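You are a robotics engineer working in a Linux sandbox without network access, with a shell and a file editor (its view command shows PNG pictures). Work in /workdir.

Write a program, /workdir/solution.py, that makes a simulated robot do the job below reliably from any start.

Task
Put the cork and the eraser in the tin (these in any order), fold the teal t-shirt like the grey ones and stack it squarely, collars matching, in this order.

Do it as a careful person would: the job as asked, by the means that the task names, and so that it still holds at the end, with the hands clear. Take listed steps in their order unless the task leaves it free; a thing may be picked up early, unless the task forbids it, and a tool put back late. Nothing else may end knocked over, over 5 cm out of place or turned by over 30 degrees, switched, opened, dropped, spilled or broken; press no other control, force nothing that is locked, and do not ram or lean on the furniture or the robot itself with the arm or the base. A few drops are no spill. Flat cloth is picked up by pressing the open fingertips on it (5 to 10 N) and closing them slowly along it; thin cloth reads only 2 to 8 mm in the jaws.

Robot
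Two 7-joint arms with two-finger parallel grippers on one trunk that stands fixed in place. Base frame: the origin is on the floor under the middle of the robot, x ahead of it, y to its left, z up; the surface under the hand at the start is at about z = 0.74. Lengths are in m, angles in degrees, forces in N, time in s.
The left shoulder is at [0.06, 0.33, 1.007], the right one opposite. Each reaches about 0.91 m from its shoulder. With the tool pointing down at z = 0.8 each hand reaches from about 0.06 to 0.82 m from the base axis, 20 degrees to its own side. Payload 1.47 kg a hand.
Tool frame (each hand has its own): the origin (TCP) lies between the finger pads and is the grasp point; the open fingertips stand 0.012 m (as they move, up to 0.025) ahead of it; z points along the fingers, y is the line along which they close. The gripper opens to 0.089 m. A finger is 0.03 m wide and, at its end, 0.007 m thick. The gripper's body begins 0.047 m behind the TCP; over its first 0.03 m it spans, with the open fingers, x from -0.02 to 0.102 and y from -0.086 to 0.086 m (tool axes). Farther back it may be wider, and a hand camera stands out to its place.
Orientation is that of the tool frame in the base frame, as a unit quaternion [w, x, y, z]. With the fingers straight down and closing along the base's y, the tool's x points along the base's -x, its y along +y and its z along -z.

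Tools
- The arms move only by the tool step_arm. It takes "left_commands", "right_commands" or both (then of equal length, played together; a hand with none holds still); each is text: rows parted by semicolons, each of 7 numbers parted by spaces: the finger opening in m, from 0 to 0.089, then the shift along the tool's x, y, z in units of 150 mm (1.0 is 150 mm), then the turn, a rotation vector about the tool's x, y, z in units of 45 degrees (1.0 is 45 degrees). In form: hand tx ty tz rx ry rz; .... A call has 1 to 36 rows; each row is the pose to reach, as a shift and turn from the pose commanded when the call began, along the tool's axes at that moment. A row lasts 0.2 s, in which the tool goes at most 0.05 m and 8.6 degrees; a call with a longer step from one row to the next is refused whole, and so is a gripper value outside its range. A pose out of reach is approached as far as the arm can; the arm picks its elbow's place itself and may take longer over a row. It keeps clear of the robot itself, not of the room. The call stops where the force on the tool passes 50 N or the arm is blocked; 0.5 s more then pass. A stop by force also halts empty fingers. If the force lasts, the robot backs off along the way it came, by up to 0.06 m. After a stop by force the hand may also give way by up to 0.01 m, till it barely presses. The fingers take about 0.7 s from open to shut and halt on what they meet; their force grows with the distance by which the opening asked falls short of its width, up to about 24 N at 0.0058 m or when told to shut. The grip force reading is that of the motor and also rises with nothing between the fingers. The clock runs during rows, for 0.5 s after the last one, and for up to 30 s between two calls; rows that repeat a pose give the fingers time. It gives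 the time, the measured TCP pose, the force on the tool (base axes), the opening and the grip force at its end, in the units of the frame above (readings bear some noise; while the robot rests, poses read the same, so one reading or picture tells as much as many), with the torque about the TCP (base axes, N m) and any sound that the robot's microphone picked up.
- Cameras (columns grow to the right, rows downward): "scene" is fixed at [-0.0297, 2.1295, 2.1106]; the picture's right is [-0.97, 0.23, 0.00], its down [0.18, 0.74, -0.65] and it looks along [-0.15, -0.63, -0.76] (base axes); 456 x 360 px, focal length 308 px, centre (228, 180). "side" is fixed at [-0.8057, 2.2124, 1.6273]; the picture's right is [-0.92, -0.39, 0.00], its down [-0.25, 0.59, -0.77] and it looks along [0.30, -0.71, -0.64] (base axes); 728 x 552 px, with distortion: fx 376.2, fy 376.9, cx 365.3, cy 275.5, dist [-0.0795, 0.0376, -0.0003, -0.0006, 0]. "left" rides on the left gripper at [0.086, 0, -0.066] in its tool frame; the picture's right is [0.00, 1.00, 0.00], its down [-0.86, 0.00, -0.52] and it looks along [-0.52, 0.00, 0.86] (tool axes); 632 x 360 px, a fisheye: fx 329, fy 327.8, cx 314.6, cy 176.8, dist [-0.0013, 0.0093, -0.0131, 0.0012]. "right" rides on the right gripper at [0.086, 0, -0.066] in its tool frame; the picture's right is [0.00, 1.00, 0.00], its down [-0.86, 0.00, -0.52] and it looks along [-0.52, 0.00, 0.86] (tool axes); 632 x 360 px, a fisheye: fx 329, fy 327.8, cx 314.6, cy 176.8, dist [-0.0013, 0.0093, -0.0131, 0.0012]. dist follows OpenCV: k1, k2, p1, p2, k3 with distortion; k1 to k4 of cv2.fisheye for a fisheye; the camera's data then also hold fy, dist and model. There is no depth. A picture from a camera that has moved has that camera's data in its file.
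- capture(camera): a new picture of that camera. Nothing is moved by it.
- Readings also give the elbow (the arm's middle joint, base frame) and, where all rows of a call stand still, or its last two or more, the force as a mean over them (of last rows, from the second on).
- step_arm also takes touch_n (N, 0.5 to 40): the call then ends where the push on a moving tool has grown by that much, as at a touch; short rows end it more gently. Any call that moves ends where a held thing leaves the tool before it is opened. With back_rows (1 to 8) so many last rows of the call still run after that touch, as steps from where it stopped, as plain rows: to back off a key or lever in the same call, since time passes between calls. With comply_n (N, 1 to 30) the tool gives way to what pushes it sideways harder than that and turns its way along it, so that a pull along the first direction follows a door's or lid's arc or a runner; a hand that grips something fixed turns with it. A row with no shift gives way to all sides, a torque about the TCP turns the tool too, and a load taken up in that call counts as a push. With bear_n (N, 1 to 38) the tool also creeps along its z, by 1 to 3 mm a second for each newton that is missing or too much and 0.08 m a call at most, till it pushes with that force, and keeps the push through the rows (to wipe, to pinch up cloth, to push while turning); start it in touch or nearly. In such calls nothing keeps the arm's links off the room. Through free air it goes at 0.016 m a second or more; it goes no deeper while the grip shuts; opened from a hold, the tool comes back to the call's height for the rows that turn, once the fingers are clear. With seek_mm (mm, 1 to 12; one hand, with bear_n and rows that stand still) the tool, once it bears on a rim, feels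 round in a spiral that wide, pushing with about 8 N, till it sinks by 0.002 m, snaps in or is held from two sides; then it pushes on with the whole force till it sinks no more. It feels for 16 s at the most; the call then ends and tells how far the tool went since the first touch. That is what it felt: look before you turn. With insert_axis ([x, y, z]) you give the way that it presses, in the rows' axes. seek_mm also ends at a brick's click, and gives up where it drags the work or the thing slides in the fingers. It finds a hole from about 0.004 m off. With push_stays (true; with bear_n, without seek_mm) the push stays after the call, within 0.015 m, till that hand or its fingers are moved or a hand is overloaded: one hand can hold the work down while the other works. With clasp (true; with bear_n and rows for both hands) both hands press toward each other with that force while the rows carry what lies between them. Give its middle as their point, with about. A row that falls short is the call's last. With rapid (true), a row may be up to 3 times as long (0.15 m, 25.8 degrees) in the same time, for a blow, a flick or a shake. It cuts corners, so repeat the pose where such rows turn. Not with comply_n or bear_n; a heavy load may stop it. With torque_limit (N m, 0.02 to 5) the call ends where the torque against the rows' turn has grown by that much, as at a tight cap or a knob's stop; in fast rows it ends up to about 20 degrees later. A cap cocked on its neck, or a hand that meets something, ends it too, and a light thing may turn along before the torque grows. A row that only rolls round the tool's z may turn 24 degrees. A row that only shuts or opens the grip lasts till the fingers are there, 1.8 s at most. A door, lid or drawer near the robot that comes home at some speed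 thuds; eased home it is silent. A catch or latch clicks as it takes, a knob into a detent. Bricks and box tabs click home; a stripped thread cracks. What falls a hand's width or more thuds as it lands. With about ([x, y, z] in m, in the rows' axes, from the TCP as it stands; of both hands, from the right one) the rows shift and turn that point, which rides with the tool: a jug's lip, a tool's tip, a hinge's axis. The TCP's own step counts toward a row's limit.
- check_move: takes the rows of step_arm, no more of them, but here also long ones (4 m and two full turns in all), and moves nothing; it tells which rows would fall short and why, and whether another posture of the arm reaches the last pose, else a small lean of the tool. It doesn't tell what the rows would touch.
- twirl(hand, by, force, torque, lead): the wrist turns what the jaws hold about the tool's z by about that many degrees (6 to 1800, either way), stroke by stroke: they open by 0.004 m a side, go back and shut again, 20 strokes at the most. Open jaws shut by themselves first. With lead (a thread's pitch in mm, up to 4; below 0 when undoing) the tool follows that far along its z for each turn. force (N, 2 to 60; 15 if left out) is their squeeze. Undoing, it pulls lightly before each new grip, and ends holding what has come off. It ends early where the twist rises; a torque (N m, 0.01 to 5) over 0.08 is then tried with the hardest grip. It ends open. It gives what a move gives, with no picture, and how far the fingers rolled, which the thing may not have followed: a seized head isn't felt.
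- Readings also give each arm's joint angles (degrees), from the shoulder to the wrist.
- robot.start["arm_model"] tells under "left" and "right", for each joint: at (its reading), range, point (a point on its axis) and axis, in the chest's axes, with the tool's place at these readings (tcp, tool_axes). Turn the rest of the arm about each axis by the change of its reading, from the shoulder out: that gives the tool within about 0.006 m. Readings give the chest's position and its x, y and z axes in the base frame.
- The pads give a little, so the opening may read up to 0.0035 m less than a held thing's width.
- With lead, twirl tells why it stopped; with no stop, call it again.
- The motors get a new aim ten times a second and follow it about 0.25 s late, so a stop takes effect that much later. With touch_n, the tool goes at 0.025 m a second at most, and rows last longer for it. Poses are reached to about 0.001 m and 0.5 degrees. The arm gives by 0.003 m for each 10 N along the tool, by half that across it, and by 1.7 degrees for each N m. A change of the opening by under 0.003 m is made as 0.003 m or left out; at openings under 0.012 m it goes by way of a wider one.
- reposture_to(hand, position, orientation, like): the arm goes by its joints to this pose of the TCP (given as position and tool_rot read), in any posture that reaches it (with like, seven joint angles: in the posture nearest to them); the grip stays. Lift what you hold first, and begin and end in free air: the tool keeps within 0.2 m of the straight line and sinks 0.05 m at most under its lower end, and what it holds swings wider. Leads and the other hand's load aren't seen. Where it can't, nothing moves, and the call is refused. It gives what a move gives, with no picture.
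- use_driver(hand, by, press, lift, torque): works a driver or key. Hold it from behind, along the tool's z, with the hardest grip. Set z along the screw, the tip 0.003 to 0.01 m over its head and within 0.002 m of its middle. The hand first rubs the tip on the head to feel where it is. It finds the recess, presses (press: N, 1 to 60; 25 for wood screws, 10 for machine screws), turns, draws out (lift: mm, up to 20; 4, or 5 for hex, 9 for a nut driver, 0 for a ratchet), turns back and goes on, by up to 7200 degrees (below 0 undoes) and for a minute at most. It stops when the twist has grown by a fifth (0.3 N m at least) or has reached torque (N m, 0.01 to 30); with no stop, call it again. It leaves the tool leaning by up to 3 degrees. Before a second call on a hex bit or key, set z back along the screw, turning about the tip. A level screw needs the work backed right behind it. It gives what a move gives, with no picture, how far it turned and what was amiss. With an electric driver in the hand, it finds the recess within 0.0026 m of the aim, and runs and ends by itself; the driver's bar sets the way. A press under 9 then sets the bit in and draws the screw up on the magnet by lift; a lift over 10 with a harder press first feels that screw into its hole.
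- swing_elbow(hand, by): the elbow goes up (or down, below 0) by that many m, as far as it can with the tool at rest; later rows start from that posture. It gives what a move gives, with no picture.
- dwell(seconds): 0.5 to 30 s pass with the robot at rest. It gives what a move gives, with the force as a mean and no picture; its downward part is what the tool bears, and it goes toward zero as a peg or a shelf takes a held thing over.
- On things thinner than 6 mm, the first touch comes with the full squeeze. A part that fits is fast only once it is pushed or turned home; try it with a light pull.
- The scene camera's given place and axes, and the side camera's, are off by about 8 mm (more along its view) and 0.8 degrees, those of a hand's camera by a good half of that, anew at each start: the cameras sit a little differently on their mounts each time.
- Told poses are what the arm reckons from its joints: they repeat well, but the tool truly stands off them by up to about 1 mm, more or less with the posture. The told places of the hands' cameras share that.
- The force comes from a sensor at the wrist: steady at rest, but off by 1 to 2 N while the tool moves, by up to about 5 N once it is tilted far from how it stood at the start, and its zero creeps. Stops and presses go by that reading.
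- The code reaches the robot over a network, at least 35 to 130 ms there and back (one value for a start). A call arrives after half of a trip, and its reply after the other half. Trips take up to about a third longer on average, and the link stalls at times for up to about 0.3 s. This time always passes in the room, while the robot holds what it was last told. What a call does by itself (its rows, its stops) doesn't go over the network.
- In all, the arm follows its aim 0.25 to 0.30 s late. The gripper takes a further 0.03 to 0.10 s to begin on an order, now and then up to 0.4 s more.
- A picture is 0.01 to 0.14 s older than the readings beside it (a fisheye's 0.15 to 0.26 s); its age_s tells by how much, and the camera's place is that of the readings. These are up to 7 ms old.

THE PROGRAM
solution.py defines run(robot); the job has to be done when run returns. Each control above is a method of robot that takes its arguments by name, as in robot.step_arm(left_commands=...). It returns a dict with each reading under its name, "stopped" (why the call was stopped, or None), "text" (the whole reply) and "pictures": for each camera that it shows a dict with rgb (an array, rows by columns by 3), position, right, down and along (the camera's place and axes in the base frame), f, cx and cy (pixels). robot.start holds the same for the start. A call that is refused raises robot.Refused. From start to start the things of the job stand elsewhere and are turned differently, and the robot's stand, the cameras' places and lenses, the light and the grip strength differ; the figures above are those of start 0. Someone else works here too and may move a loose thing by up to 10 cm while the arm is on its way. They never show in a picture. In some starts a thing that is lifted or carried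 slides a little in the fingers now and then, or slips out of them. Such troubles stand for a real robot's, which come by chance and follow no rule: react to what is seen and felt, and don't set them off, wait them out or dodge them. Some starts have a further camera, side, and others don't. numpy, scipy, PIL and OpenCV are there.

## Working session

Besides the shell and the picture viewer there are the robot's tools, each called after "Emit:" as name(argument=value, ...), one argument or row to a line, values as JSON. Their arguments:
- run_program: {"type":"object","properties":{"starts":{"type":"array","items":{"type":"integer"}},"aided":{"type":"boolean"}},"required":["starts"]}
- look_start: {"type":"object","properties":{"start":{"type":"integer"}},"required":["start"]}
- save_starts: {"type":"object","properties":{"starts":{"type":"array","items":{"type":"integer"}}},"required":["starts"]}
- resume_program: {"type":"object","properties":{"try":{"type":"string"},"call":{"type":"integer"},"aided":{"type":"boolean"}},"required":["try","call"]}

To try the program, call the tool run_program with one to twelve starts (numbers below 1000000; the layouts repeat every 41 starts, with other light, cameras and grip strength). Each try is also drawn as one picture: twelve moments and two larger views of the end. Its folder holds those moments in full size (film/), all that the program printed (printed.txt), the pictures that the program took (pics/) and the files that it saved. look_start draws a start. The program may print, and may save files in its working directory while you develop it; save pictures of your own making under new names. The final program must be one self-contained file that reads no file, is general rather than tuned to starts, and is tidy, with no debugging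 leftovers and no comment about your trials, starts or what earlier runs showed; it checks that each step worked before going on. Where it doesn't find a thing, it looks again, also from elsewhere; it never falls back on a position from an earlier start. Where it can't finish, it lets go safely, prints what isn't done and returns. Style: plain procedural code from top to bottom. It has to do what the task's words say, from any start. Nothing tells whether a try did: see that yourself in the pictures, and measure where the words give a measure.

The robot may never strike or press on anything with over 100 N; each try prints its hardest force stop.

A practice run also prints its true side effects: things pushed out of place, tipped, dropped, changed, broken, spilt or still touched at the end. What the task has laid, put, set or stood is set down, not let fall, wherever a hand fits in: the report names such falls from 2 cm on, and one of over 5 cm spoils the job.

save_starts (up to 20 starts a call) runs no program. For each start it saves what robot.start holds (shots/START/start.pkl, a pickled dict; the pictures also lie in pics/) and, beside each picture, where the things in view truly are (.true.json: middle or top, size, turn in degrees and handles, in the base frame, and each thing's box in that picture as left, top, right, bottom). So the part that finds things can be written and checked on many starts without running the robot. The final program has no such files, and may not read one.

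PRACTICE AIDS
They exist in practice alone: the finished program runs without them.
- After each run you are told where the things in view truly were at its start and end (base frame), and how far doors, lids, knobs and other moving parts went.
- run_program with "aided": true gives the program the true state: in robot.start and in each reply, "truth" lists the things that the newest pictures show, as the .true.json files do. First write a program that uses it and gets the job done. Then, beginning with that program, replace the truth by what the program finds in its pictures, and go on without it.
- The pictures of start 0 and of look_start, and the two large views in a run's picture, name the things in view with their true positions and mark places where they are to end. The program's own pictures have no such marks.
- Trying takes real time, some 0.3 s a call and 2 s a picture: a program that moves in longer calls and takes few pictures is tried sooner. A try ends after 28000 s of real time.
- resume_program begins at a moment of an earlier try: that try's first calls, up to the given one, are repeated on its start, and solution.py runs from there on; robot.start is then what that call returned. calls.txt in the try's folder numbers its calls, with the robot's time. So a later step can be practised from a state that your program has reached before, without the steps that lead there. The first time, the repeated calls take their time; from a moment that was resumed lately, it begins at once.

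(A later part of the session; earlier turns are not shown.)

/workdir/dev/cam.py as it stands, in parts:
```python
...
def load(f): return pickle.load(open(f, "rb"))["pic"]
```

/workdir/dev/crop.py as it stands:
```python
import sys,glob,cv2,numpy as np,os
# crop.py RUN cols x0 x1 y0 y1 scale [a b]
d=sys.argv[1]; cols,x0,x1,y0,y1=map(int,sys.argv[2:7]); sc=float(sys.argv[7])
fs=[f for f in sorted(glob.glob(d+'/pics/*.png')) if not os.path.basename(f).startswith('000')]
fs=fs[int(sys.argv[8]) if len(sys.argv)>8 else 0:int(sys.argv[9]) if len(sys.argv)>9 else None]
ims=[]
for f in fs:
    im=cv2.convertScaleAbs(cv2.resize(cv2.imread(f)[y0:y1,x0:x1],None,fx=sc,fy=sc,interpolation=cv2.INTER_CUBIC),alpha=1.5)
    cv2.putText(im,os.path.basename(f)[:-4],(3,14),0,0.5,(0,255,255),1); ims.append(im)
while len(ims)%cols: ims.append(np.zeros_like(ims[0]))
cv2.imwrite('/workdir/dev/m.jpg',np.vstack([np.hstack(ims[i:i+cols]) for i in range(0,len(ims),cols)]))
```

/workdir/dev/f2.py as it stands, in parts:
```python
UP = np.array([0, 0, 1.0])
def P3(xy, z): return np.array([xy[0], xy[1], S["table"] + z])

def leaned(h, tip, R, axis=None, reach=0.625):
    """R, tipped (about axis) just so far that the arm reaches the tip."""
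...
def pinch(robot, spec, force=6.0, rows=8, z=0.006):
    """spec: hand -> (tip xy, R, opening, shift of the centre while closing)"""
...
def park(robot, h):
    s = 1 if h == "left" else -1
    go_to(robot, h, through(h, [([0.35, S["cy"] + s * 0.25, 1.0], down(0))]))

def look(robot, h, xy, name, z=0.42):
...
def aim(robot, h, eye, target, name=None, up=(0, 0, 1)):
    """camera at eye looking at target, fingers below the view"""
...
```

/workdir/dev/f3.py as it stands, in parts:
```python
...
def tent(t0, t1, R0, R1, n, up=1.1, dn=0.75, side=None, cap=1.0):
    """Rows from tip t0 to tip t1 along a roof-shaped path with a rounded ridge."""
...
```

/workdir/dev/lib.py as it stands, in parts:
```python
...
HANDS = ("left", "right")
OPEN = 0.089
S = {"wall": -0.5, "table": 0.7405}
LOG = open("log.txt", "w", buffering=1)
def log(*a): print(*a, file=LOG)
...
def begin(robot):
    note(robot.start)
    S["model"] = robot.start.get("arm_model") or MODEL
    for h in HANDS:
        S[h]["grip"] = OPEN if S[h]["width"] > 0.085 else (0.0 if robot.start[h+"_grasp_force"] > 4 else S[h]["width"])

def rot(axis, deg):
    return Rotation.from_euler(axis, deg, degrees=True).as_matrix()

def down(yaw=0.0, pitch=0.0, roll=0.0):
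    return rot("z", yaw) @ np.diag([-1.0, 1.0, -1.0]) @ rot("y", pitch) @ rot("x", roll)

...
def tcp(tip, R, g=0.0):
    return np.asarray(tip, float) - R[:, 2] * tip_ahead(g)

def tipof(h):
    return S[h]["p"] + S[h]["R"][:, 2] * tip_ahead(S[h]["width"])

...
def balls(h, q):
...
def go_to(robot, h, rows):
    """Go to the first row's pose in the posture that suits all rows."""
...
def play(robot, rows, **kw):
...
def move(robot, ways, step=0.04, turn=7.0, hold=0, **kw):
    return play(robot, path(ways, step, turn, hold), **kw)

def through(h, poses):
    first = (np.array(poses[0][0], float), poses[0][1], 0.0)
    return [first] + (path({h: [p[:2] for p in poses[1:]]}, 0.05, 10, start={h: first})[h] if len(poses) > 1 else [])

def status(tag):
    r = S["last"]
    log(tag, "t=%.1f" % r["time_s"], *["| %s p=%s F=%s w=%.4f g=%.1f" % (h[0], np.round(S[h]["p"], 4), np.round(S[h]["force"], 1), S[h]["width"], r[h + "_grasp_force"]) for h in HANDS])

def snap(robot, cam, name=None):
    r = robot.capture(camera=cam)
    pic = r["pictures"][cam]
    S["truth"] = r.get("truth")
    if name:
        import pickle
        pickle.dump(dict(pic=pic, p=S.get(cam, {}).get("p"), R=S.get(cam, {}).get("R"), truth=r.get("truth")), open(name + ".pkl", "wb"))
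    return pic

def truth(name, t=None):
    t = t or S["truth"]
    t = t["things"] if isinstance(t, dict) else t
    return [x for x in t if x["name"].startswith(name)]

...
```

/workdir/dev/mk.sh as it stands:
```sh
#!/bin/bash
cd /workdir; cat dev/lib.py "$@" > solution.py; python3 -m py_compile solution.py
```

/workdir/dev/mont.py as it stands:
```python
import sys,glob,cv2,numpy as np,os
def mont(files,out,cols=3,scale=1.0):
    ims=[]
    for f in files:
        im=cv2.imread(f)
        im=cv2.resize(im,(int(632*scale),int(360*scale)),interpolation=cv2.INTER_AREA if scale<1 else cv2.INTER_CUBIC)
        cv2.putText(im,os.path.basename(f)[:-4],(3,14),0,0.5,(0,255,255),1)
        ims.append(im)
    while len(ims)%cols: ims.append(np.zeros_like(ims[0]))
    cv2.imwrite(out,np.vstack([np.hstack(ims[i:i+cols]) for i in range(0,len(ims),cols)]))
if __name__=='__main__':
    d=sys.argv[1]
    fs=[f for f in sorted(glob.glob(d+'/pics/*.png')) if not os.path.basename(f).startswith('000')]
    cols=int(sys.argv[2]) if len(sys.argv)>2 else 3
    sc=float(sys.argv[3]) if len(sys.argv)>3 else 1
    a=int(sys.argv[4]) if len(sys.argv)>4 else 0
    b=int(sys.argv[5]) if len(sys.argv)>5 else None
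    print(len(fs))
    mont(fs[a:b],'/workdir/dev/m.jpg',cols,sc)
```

View /workdir/dev/m.jpg

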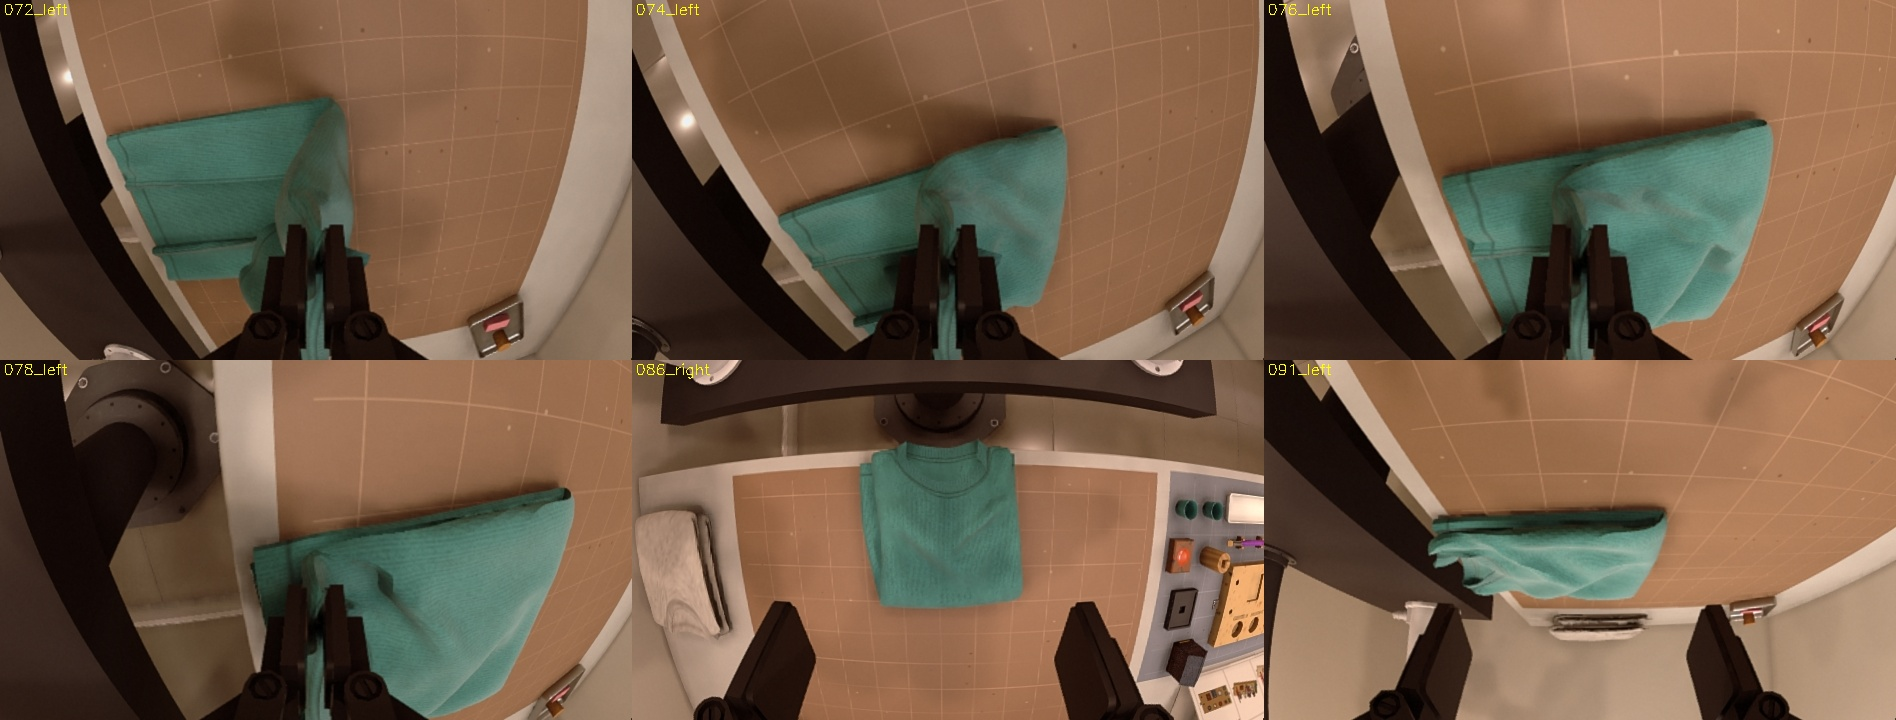

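```bash
cd /workdir && cat > dev/v1.py <<'E'
def rays(pic, uv):
    uv = np.asarray(uv, float)
    a, b = (uv[..., 0] - pic["cx"]) / pic["f"], (uv[..., 1] - pic["cy"]) / pic["fy"]
    rd = np.hypot(a, b) + 1e-12; th = rd.copy(); k = pic["dist"]
    for _ in range(6):
        t2 = th * th
        th = rd / (1 + t2 * (k[0] + t2 * (k[1] + t2 * (k[2] + t2 * k[3]))))
    s = np.sin(th) / rd
    return (a * s)[..., None] * pic["right"] + (b * s)[..., None] * pic["down"] + np.cos(th)[..., None] * pic["along"]

def onplane(pic, uv, z):
    d = rays(pic, uv)
    return (pic["position"] + d * ((z - pic["position"][2]) / d[..., 2])[..., None])[..., :2]

def teal_outline(pic, z):
    f = cv2.resize(cv2.GaussianBlur(pic["rgb"].astype(np.float32), (0, 0), 0.7), None, fx=2, fy=2)
    m = ((f[..., 1] - f[..., 0]) / (f.sum(2) + 30) > 0.02).astype(np.uint8)
    c = max(cv2.findContours(m, cv2.RETR_EXTERNAL, cv2.CHAIN_APPROX_NONE)[0], key=cv2.contourArea)[:, 0]
    return onplane(pic, (c + 0.5) / 2 - 0.5, z)

def bundle(pic, yaw, z=0.012):
    """centre, yaw, length, width of the cloth whose length lies roughly along yaw"""
    P = teal_outline(pic, S["table"] + z)
    for _ in range(3):
        B = rot("z", yaw)[:2, :2]
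        Q = P @ B
        lo, hi = np.percentile(Q, 3, axis=0), np.percentile(Q, 97, axis=0)
        c, half = (lo + hi) / 2, (hi - lo) / 2
        Q = Q - c
        fits = [np.polyfit(*Q[(np.abs(Q[:, 0]) < half[0] - 0.025) & (Q[:, 1] * s > 0)].T, 1) for s in (-1, 1)]
        yaw += np.degrees(np.arctan(np.mean([f[0] for f in fits])))
    v = [f[1] for f in fits]
    ends = [[np.median(Q[(Q[:, 0] * e > 0) & (np.abs(Q[:, 1] - v[k] + s * 0.02) < 0.01) & (np.abs(Q[:, 0]) > half[0] - 0.035), 0]) for k, s in ((0, -1), (1, 1))] for e in (-1, 1)]
    u = np.mean(ends, 1)
    out = B @ (c + [u.mean(), np.mean(v)]), yaw, u[1] - u[0], v[1] - v[0]
    log("bundle", out, "taper %.1f" % np.degrees(fits[1][0] - fits[0][0]), np.round(ends, 3).tolist())
    return out
E
cat >> dev/f3.py <<'E'

def over_end(robot, edge, yaw, reach, w, g, z, zl, up, dn, gopen, sweep, tilt=0, shots=True):
    """Pinch the near end (its middle at edge) and carry it reach along yaw."""
    B = rot("z", yaw); b = B[:2, :2]
    spec = {}; plan = {}
    for h, s in (("left", 1), ("right", -1)):
        R = B @ rot("y", -5) @ down(-90 * s)
        spec[h] = (edge + b @ [-0.005 + g / 2, s * w], R, g, b @ (g / 2, 0))
        t0 = P3(spec[h][0] + spec[h][3], 0.005); t1 = P3(edge + b @ [reach - (g - 0.005), s * w], zl)
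        plan[h] = (t0, t1, leaned(h, t1 + B @ [sweep, 0, 0], B @ rot("y", tilt) @ down(-90 * s), B[:, 1]))
    for h in HANDS:
        c, R, g, d = spec[h]; t0, t1, R1 = plan[h]
        go_to(robot, h, through(h, [(tcp(P3(c, 0.12), R), R), (tcp(t0, R), R)]) + tent(t0, t1, R, R1, 10, up, dn))
    pinch(robot, spec, z=z)
    shot = lambda: snap(robot, "left") if shots else None
    shot()
    rows = {h: tent(tipof(h), plan[h][1], S[h]["R"], plan[h][2], 30, up, dn) for h in spec}
    for a, b in ((0, 14), (14, 23), (23, 30)):
        play(robot, {h: r[a:b] for h, r in rows.items()}); status("over"); shot()
    move(robot, {h: [(None, None, gopen)] for h in HANDS}, hold=1); shot()
    move(robot, {h: [(S[h]["p"] + B @ [sweep, 0, 0.0],)] for h in HANDS}, step=0.012); shot()
    move(robot, {h: [(S[h]["p"] + [0, 0, 0.12],)] for h in HANDS}, step=0.03)

def spin(robot, c, goal, turn, h="right", g=0.08, z=0.024, yaw=0):
    R = down(yaw); p0 = tcp(P3(c, z), R, g); d = np.array([*(goal - c), 0])
    n = int(abs(turn) // 62) + 1
    ways = [(p0 + d * f, down(yaw + turn * f)) for f in np.linspace(0, 1, n + 1)[1:]]
    go_to(robot, h, through(h, [(p0 + 0.08 * UP, R), (p0, R)] + ways))
    move(robot, {h: [(p0 + 0.02 * UP, R, g), (p0,)]}, hold=1)
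    play(robot, {h: [(S[h]["p"], S[h]["R"], g)] * 8}, bear_n=4); status("pressed")
    for p, R in ways:
        move(robot, {h: [([p[0], p[1], S[h]["p"][2]], R)]}, step=0.008, turn=5, bear_n=4); status("slid")
    move(robot, {h: [(S[h]["p"] + 0.06 * UP,)]})

def view(robot, xy, name, yaw, z=0.012):
    go_to(robot, "left", through("left", [([0.3, 0.35, 1.0], down(0))]))
    look(robot, "right", xy, name, z=0.36)
    return bundle(S["pic"], yaw, z)
E
sed -i 's/    S\["truth"\] = r.get("truth")/    S["truth"] = r.get("truth"); S["pic"] = pic/' dev/lib.py
cat > dev/r12.py <<'E'
def run(robot):
    begin(robot); S["cy"] = cy = 0.02; S["wall"] = cy - 0.575
    c, yaw, L, W = view(robot, [0.55, cy], "a", 0, 0.005)
    park(robot, "right")
    u = rot("z", yaw)[:2, 0]
    over_end(robot, c - u * L / 2, yaw, L - 0.03, 0.066, 0.036, 0.012, 0.024, 1.2, 0.7, 0.026, 0.035)
    c, yaw, L, W = view(robot, [0.64, cy], "b", 0)
    spin(robot, c, np.array([0.40, cy]), -180 - yaw)
    c, yaw, L, W = view(robot, [0.45, cy], "c", 0)
    park(robot, "right")
    u = rot("z", yaw)[:2, 0]
    over_end(robot, c - u * L / 2, yaw, 2 * L + 0.01, W / 2 - 0.018, 0.056, 0.02, 0.024, 1.4, 0.9, 0.03, 0.045)
    c, yaw, L, W = view(robot, [0.64, cy], "d", 0)
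    park(robot, "right")
    aim(robot, "left", np.array([0.58, 0.33, 0.86]), [0.6, 0.1, 0.76], "side")
E
dev/mk.sh dev/f2.py dev/f3.py dev/v1.py dev/r12.py
python3 - <<'E'
import os; os.chdir('/workdir/dev')
for f in ('lib','f2','f3','v1'): exec(open(f'/workdir/dev/{f}.py').read())
import sys,pickle; LOG=sys.stdout
for f in ('009_start0/b','010_start0/b','016_start0/a','016_start0/b'):
    bundle(pickle.load(open(f'/workdir/runs/{f}.pkl','rb'))['pic'],0)
E
```

```text
bundle (array([0.4991, 0.0151]), np.float64(-0.43696864499260785), np.float64(0.4258009942580861), np.float64(0.18318389275257857)) taper -2.4 [[-0.216, -0.216], [0.208, 0.212]]
bundle (array([0.6195, 0.0149]), np.float64(2.6369484650562214), np.float64(0.2111681865439086), np.float64(0.19297801216801486)) taper 1.9 [[-0.105, -0.105], [0.107, 0.104]]
bundle (array([0.3879, 0.0155]), np.float64(3.604544582976571), np.float64(0.20840079451583038), np.float64(0.19259146061808935)) taper -1.6 [[-0.101, -0.099], [0.107, 0.11]]
bundle (array([0.6247, 0.0181]), np.float64(-3.4936272715679886), np.float64(0.20745714223096376), np.float64(0.18937066845092104)) taper 1.0 [[-0.098, -0.108], [0.104, 0.105]]
```

Emit:
resume_program(
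  try="009_start0",
  call=40,
  aided=true,
)

```text
start 0: the program crashed; ended at 134 s after 23 calls; force stops 0; side effects: none; picture: runs/020_start0/film.png
truly, at the start (base frame, m): cork middle [0.401, -0.205, 0.757], turned -32.0 degrees; tin top [0.754, -0.316, 0.744], turned -68.0 degrees; eraser middle [0.349, 0.251, 0.748], turned 150.0 degrees; teal t-shirt middle [0.521, 0.02, 0.742], its own corners (two of the hem, then the upper outer ends) [[0.29, -0.146, 0.742], [0.289, 0.187, 0.742], [0.636, 0.273, 0.743], [0.636, -0.232, 0.743]], the middle of its top edge [0.724, 0.02, 0.742], 100% lying open; palette middle [0.393, 0.383, 0.749], turned -90.0 degrees; thimble cup middle [0.32, 0.381, 0.753], turned -90.0 degrees; model cradle middle [0.486, 0.41, 0.747], turned -90.0 degrees; folded grey t-shirt middle [0.426, -0.428, 0.771], turned -88.0 degrees; wooden painting handle middle [0.398, 0.453, 0.768], turned -90.0 degrees; folded grey t-shirt middle [0.436, -0.424, 0.75], turned -91.0 degrees; coal store middle [0.582, 0.44, 0.774], turned -90.0 degrees; thimble cup middle [0.32, 0.443, 0.753], turned -90.0 degrees
truly, at the end (base frame, m): tin top [0.755, -0.316, 0.744], turned -68.0 degrees; eraser middle [0.74, -0.284, 0.752], turned 180.0 degrees; teal t-shirt middle [0.609, 0.016, 0.752], its own corners (two of the hem, then the upper outer ends) [[0.697, -0.033, 0.767], [0.688, 0.062, 0.768], [0.636, -0.023, 0.752], [0.639, 0.064, 0.753]], the middle of its top edge [0.73, 0.017, 0.742], 28% lying open; thimble cup middle [0.32, 0.381, 0.753], turned -90.0 degrees; thimble cup middle [0.32, 0.443, 0.753], turned -90.0 degrees; palette middle [0.393, 0.383, 0.749], turned -90.0 degrees; wooden painting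 handle middle [0.398, 0.453, 0.768], turned -90.0 degrees; tin middle [0.755, -0.316, 0.75], turned -68.0 degrees; model cradle middle [0.486, 0.41, 0.747], turned -90.0 degrees; purple brush middle [0.374, 0.566, 0.756], turned 1.0 degrees; drip tray middle [0.315, 0.579, 0.746], turned -90.0 degrees; coal store middle [0.582, 0.44, 0.774], turned -90.0 degrees
Traceback (most recent call last):
  File "solution.py", line 653, in run
    c, yaw, L, W = view(robot, [0.64, cy], "b", 0)
                   ~~~~^^^^^^^^^^^^^^^^^^^^^^^^^^^
  File "solution.py", line 608, in view
    look(robot, "right", xy, name, z=0.36)
    ~~~~^^^^^^^^^^^^^^^^^^^^^^^^^^^^^^^^^^
  File "solution.py", line 289, in look
    go_to(robot, h, through(h, [(p, R)]))
    ~~~~~^^^^^^^^^^^^^^^^^^^^^^^^^^^^^^^^
  File "solution.py", line 136, in go_to
    r = note(robot.reposture_to(hand=h, position=[float(v) for v in p], orientation=[float(v) for v in (w, x, y, z)], like=[float(v) for v in q]))
                                                                                                                                              ^
TypeError: 'NoneType' object is not iterable
```

```bash
cd /workdir && cat >> dev/f3.py <<'E'

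def look(robot, h, xy, name, z=0.36, yaw=180):
    R = down(yaw, 27)
    cam = np.array([0.086, 0, -0.066])
    p = P3(xy, z) - R @ cam
    go_to(robot, h, through(h, [(p, R)]))
    if S[h]["width"] < 0.085: move(robot, {h: [(None, None, OPEN)]})
    snap(robot, h, name)
    for t in truth("teal") if S["truth"] else []: log(name, t.get("own_corners"), t.get("neck"), t.get("lies_open"), t.get("top_z"), t.get("corners"))
E
tail -4 runs/020_start0/calls.txt; grep -v "^ \|^\[\|choose\|repost" runs/020_start0/log.txt
cat > dev/r12.py <<'E'
def run(robot):
    begin(robot); S["cy"] = cy = 0.02; S["wall"] = cy - 0.575
    c, yaw, L, W = view(robot, [0.61, cy], "b", 0)
    spin(robot, c, np.array([0.40, cy]), -180 - yaw)
    c, yaw, L, W = view(robot, [0.40, cy], "c", 0)
    park(robot, "right")
    u = rot("z", yaw)[:2, 0]
    over_end(robot, c - u * L / 2, yaw, 2 * L + 0.01, W / 2 - 0.018, 0.056, 0.02, 0.024, 1.4, 0.9, 0.03, 0.045)
    c, yaw, L, W = view(robot, [0.61, cy], "d", 0)
    park(robot, "right")
    aim(robot, "left", np.array([0.58, 0.33, 0.86]), [0.6, 0.1, 0.76], "side")
E
dev/mk.sh dev/f2.py dev/f3.py dev/v1.py dev/r12.py; python3 dev/crop.py runs/020_start0 6 150 480 60 360 0.95 2
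```

```text
60 130.0 s step_arm
61 130.1 s capture
62 131.6 s step_arm
63 134.4 s reposture_to
a [[0.286, -0.022, 0.758], [0.291, 0.066, 0.754], [0.626, -0.02, 0.756], [0.626, 0.064, 0.757]] [0.72, 0.018, 0.742] 0.55 0.767 [[0.289, 0.117, 0.745], [0.287, -0.07, 0.743], [0.711, -0.072, 0.747], [0.719, 0.1, 0.744]]
bundle (array([0.5087, 0.0146]), np.float64(-0.4574943944167636), np.float64(0.4203050261362188), np.float64(0.18721006092722875)) taper -2.5 [[-0.213, -0.213], [0.205, 0.209]]
pressed t=115.7 | l p=[0.311  0.0814 0.771 ] F=[-0.8  1.8  6.1] w=0.0360 g=0.7 | r p=[ 0.3099 -0.0499  0.7707] F=[-0.8 -1.5  6. ] w=0.0360 g=1.1
pinched t=118.4 | l p=[0.3294 0.0804 0.7711] F=[-2.1  0.3  6.6] w=0.0065 g=13.0 | r p=[ 0.3273 -0.0492  0.77  ] F=[-1.6 -0.1  5.4] w=0.0036 g=23.7
over t=121.9 | l p=[0.4826 0.0809 0.8972] F=[-0.4  0.   0.2] w=0.0061 g=12.8 | r p=[ 0.4811 -0.052   0.8984] F=[0.  0.  0.1] w=0.0036 g=23.7
over t=124.9 | l p=[0.5817 0.08   0.8377] F=[-0.7  0.2  0.4] w=0.0061 g=12.6 | r p=[ 0.5794 -0.0523  0.8383] F=[-0.3 -0.4  0.2] w=0.0036 g=23.9
over t=127.2 | l p=[0.6579 0.0785 0.7893] F=[-0.7 -0.4  0.5] w=0.0061 g=12.7 | r p=[ 0.6573 -0.0518  0.7893] F=[-0.3 -0.2  0.3] w=0.0036 g=23.7
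```

Emit:
resume_program(
  try="020_start0",
  call=63,
  aided=true,
)

```text
start 0: the program ran to its end; ended at 212 s after 41 calls; force stops 0; side effects: none; picture: runs/021_start0/film.png
truly, at the start (base frame, m): cork middle [0.401, -0.205, 0.757], turned -32.0 degrees; tin top [0.754, -0.316, 0.744], turned -68.0 degrees; eraser middle [0.349, 0.251, 0.748], turned 150.0 degrees; teal t-shirt middle [0.521, 0.02, 0.742], its own corners (two of the hem, then the upper outer ends) [[0.29, -0.146, 0.742], [0.289, 0.187, 0.742], [0.636, 0.273, 0.743], [0.636, -0.232, 0.743]], the middle of its top edge [0.724, 0.02, 0.742], 100% lying open; palette middle [0.393, 0.383, 0.749], turned -90.0 degrees; thimble cup middle [0.32, 0.381, 0.753], turned -90.0 degrees; model cradle middle [0.486, 0.41, 0.747], turned -90.0 degrees; folded grey t-shirt middle [0.426, -0.428, 0.771], turned -88.0 degrees; wooden painting handle middle [0.398, 0.453, 0.768], turned -90.0 degrees; folded grey t-shirt middle [0.436, -0.424, 0.75], turned -91.0 degrees; coal store middle [0.582, 0.44, 0.774], turned -90.0 degrees; thimble cup middle [0.32, 0.443, 0.753], turned -90.0 degrees
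truly, at the end (base frame, m): cork middle [0.766, -0.345, 0.761], turned -33.0 degrees; tin top [0.755, -0.316, 0.744], turned -68.0 degrees; eraser middle [0.74, -0.284, 0.752], turned 180.0 degrees; teal t-shirt middle [0.636, 0.03, 0.753], its own corners (two of the hem, then the upper outer ends) [[0.728, 0.096, 0.759], [0.739, 0.013, 0.768], [0.632, 0.073, 0.758], [0.66, -0.015, 0.752]], the middle of its top edge [0.73, 0.044, 0.759], 26% lying open; coal store middle [0.582, 0.44, 0.774], turned -90.0 degrees; model cradle middle [0.486, 0.41, 0.747], turned -90.0 degrees; palette middle [0.393, 0.383, 0.749], turned -90.0 degrees; folded grey t-shirt middle [0.426, -0.428, 0.771], turned -88.0 degrees; wooden painting handle middle [0.398, 0.453, 0.768], turned -90.0 degrees; folded grey t-shirt middle [0.436, -0.424, 0.75], turned -91.0 degrees; thimble cup middle [0.32, 0.381, 0.753], turned -90.0 degrees; thimble cup middle [0.32, 0.443, 0.753], turned -90.0 degrees; purple brush middle [0.374, 0.566, 0.756], turned 1.0 degrees
```

View /workdir/dev/m.jpg

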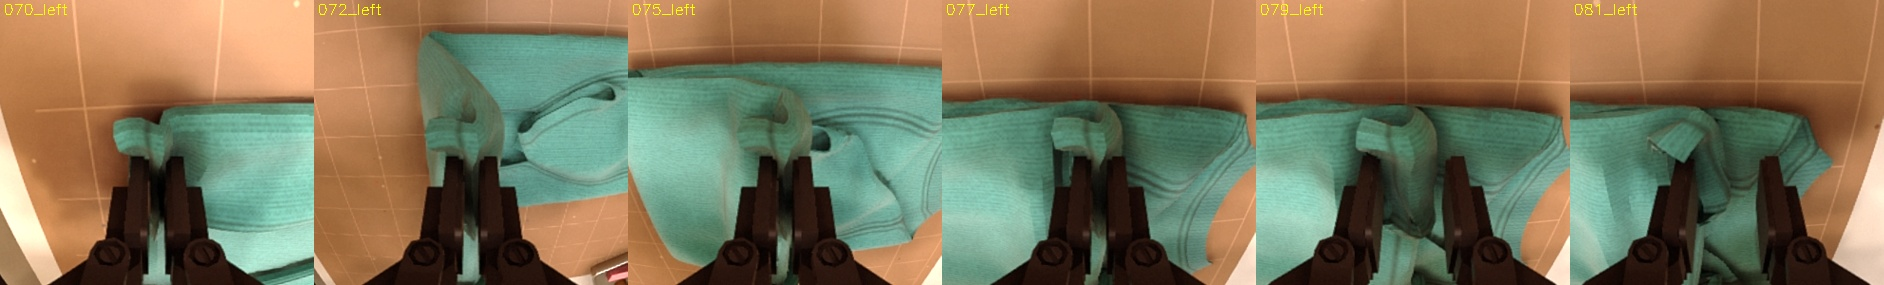

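```bash
cd /workdir && grep -v "^ \|^\[\|choose\|repost\|slid" runs/021_start0/log.txt; python3 dev/mont.py runs/021_start0 3 1 1
```

```text
b [[0.697, -0.033, 0.767], [0.688, 0.062, 0.768], [0.636, -0.023, 0.752], [0.639, 0.064, 0.753]] [0.73, 0.017, 0.742] 0.28 0.784 [[0.519, 0.101, 0.769], [0.511, -0.075, 0.753], [0.721, -0.074, 0.745], [0.729, 0.099, 0.744]]
bundle (array([0.6205, 0.0217]), np.float64(1.1310488974224875), np.float64(0.2172281889837131), np.float64(0.1908203614509839)) taper -1.7 [[-0.116, -0.111], [0.103, 0.105]]
pressed t=147.5 | l p=[0.2997 0.3498 0.9998] F=[-0.3 -0.2  0. ] w=0.0259 g=0.0 | r p=[0.6209 0.0225 0.7681] F=[-0.6 -0.4  2.5] w=0.0803 g=0.5
c [[0.314, 0.066, 0.749], [0.314, -0.019, 0.759], [0.382, 0.063, 0.752], [0.381, -0.023, 0.753]] [0.29, 0.018, 0.742] 0.28 0.786 [[0.296, 0.109, 0.746], [0.3, -0.068, 0.752], [0.503, -0.059, 0.758], [0.507, 0.118, 0.75]]
bundle (array([0.4044, 0.0284]), np.float64(3.084237947452277), np.float64(0.21706453562772599), np.float64(0.1895867371056107)) taper 0.9 [[-0.107, -0.102], [0.109, 0.116]]
pressed t=180.6 | l p=[0.3147 0.1    0.7692] F=[-0.4  0.1  2.1] w=0.0565 g=0.6 | r p=[ 0.3224 -0.0535  0.7686] F=[-0.4  0.2  2. ] w=0.0565 g=0.7
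pinched t=183.2 | l p=[0.3422 0.1009 0.7738] F=[-2.  -0.7  6. ] w=0.0061 g=12.6 | r p=[ 0.3495 -0.0506  0.7726] F=[-2.   1.   5.4] w=0.0079 g=23.3
over t=187.0 | l p=[0.5023 0.1112 0.9397] F=[-0.3 -0.5  0. ] w=0.0050 g=24.4 | r p=[ 0.5096 -0.0442  0.9392] F=[-0.1  0.7 -0.4] w=0.0079 g=23.2
over t=189.6 | l p=[0.6035 0.1149 0.8564] F=[-0.2 -0.1 -0.3] w=0.0050 g=24.2 | r p=[ 0.6087 -0.0369  0.856 ] F=[-0.2  0.2 -0.2] w=0.0079 g=23.0
over t=191.8 | l p=[0.6839 0.1197 0.7897] F=[-0.4 -0.6  0.4] w=0.0050 g=23.8 | r p=[ 0.6888 -0.0335  0.7901] F=[-0.3  0.5  0.9] w=0.0079 g=23.1
d [[0.728, 0.096, 0.759], [0.739, 0.013, 0.768], [0.632, 0.073, 0.758], [0.66, -0.015, 0.752]] [0.73, 0.044, 0.759] 0.26 0.784 [[0.532, 0.106, 0.754], [0.564, -0.067, 0.769], [0.759, -0.038, 0.75], [0.715, 0.134, 0.76]]
bundle (array([0.6485, 0.0346]), np.float64(10.089251984125037), np.float64(0.20356334439695367), np.float64(0.187087361243288)) taper -0.3 [[-0.102, -0.104], [0.099, 0.102]]
10
```

View /workdir/dev/m.jpg

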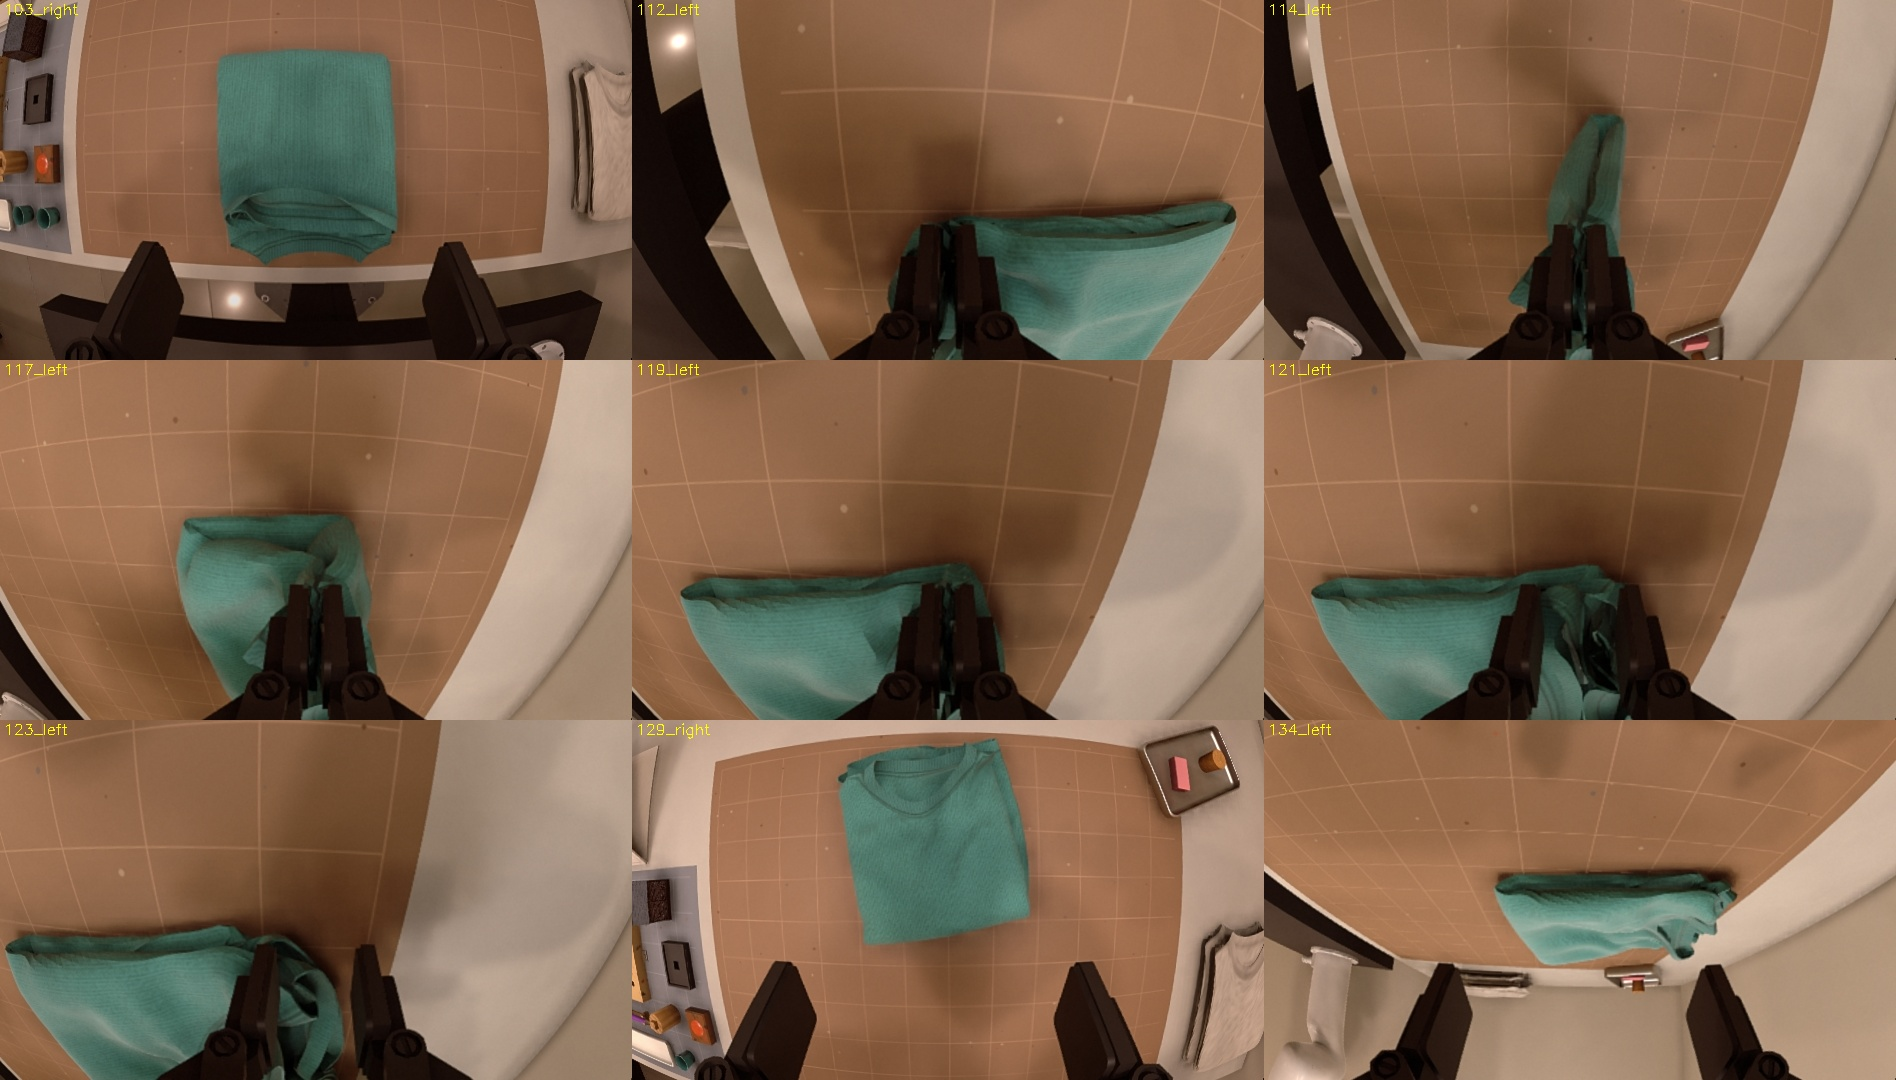

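```bash
cd /workdir && cat > dev/r13.py <<'E'
def over(robot, h, xy, z, yaw, pitch, name, lean=0):
    R = rot("x", -lean) @ down(yaw, pitch)
    p = P3(xy, z) - R @ np.array([0.086, 0, -0.066])
    go_to(robot, h, through(h, [(p, R)]))
    snap(robot, h, name)
    log(name, S["last"]["time_s"], S[h]["p"])

def run(robot):
    begin(robot)
    import pickle
    pickle.dump(dict(pic=robot.start["pictures"]["right"], left=robot.start["pictures"]["left"], p=S["right"]["p"], R=S["right"]["R"], truth=robot.start["truth"]), open("s.pkl", "wb"))
    S["truth"] = robot.start["truth"]
    c, r = balls("right", S["right"]["q"][None]); S["wall"] = (c[0, :, 1] - r).min()
    log("wall", S["wall"])
    move(robot, {"left": [([0.3, 0.42, 1.05],)]})
    over(robot, "right", [0.48, 0.0], 0.42, -90, 20, "a")
    over(robot, "right", [0.5, 0.0], 0.45, -180, 27, "b")
    p = max(truth("folded"), key=lambda t: t["centre"][2])["centre"]
    over(robot, "right", [p[0] - 0.02, p[1] + 0.04], 0.33, -180, 27, "c")
    t = [t for t in truth("tin") if "top" in t][0]["top"]
    over(robot, "right", [t[0] - 0.03, t[1] + 0.05], 0.28, -180, 35, "d")
E
dev/mk.sh dev/f2.py dev/f3.py dev/v1.py dev/r13.py
```

```text
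(no output)
```

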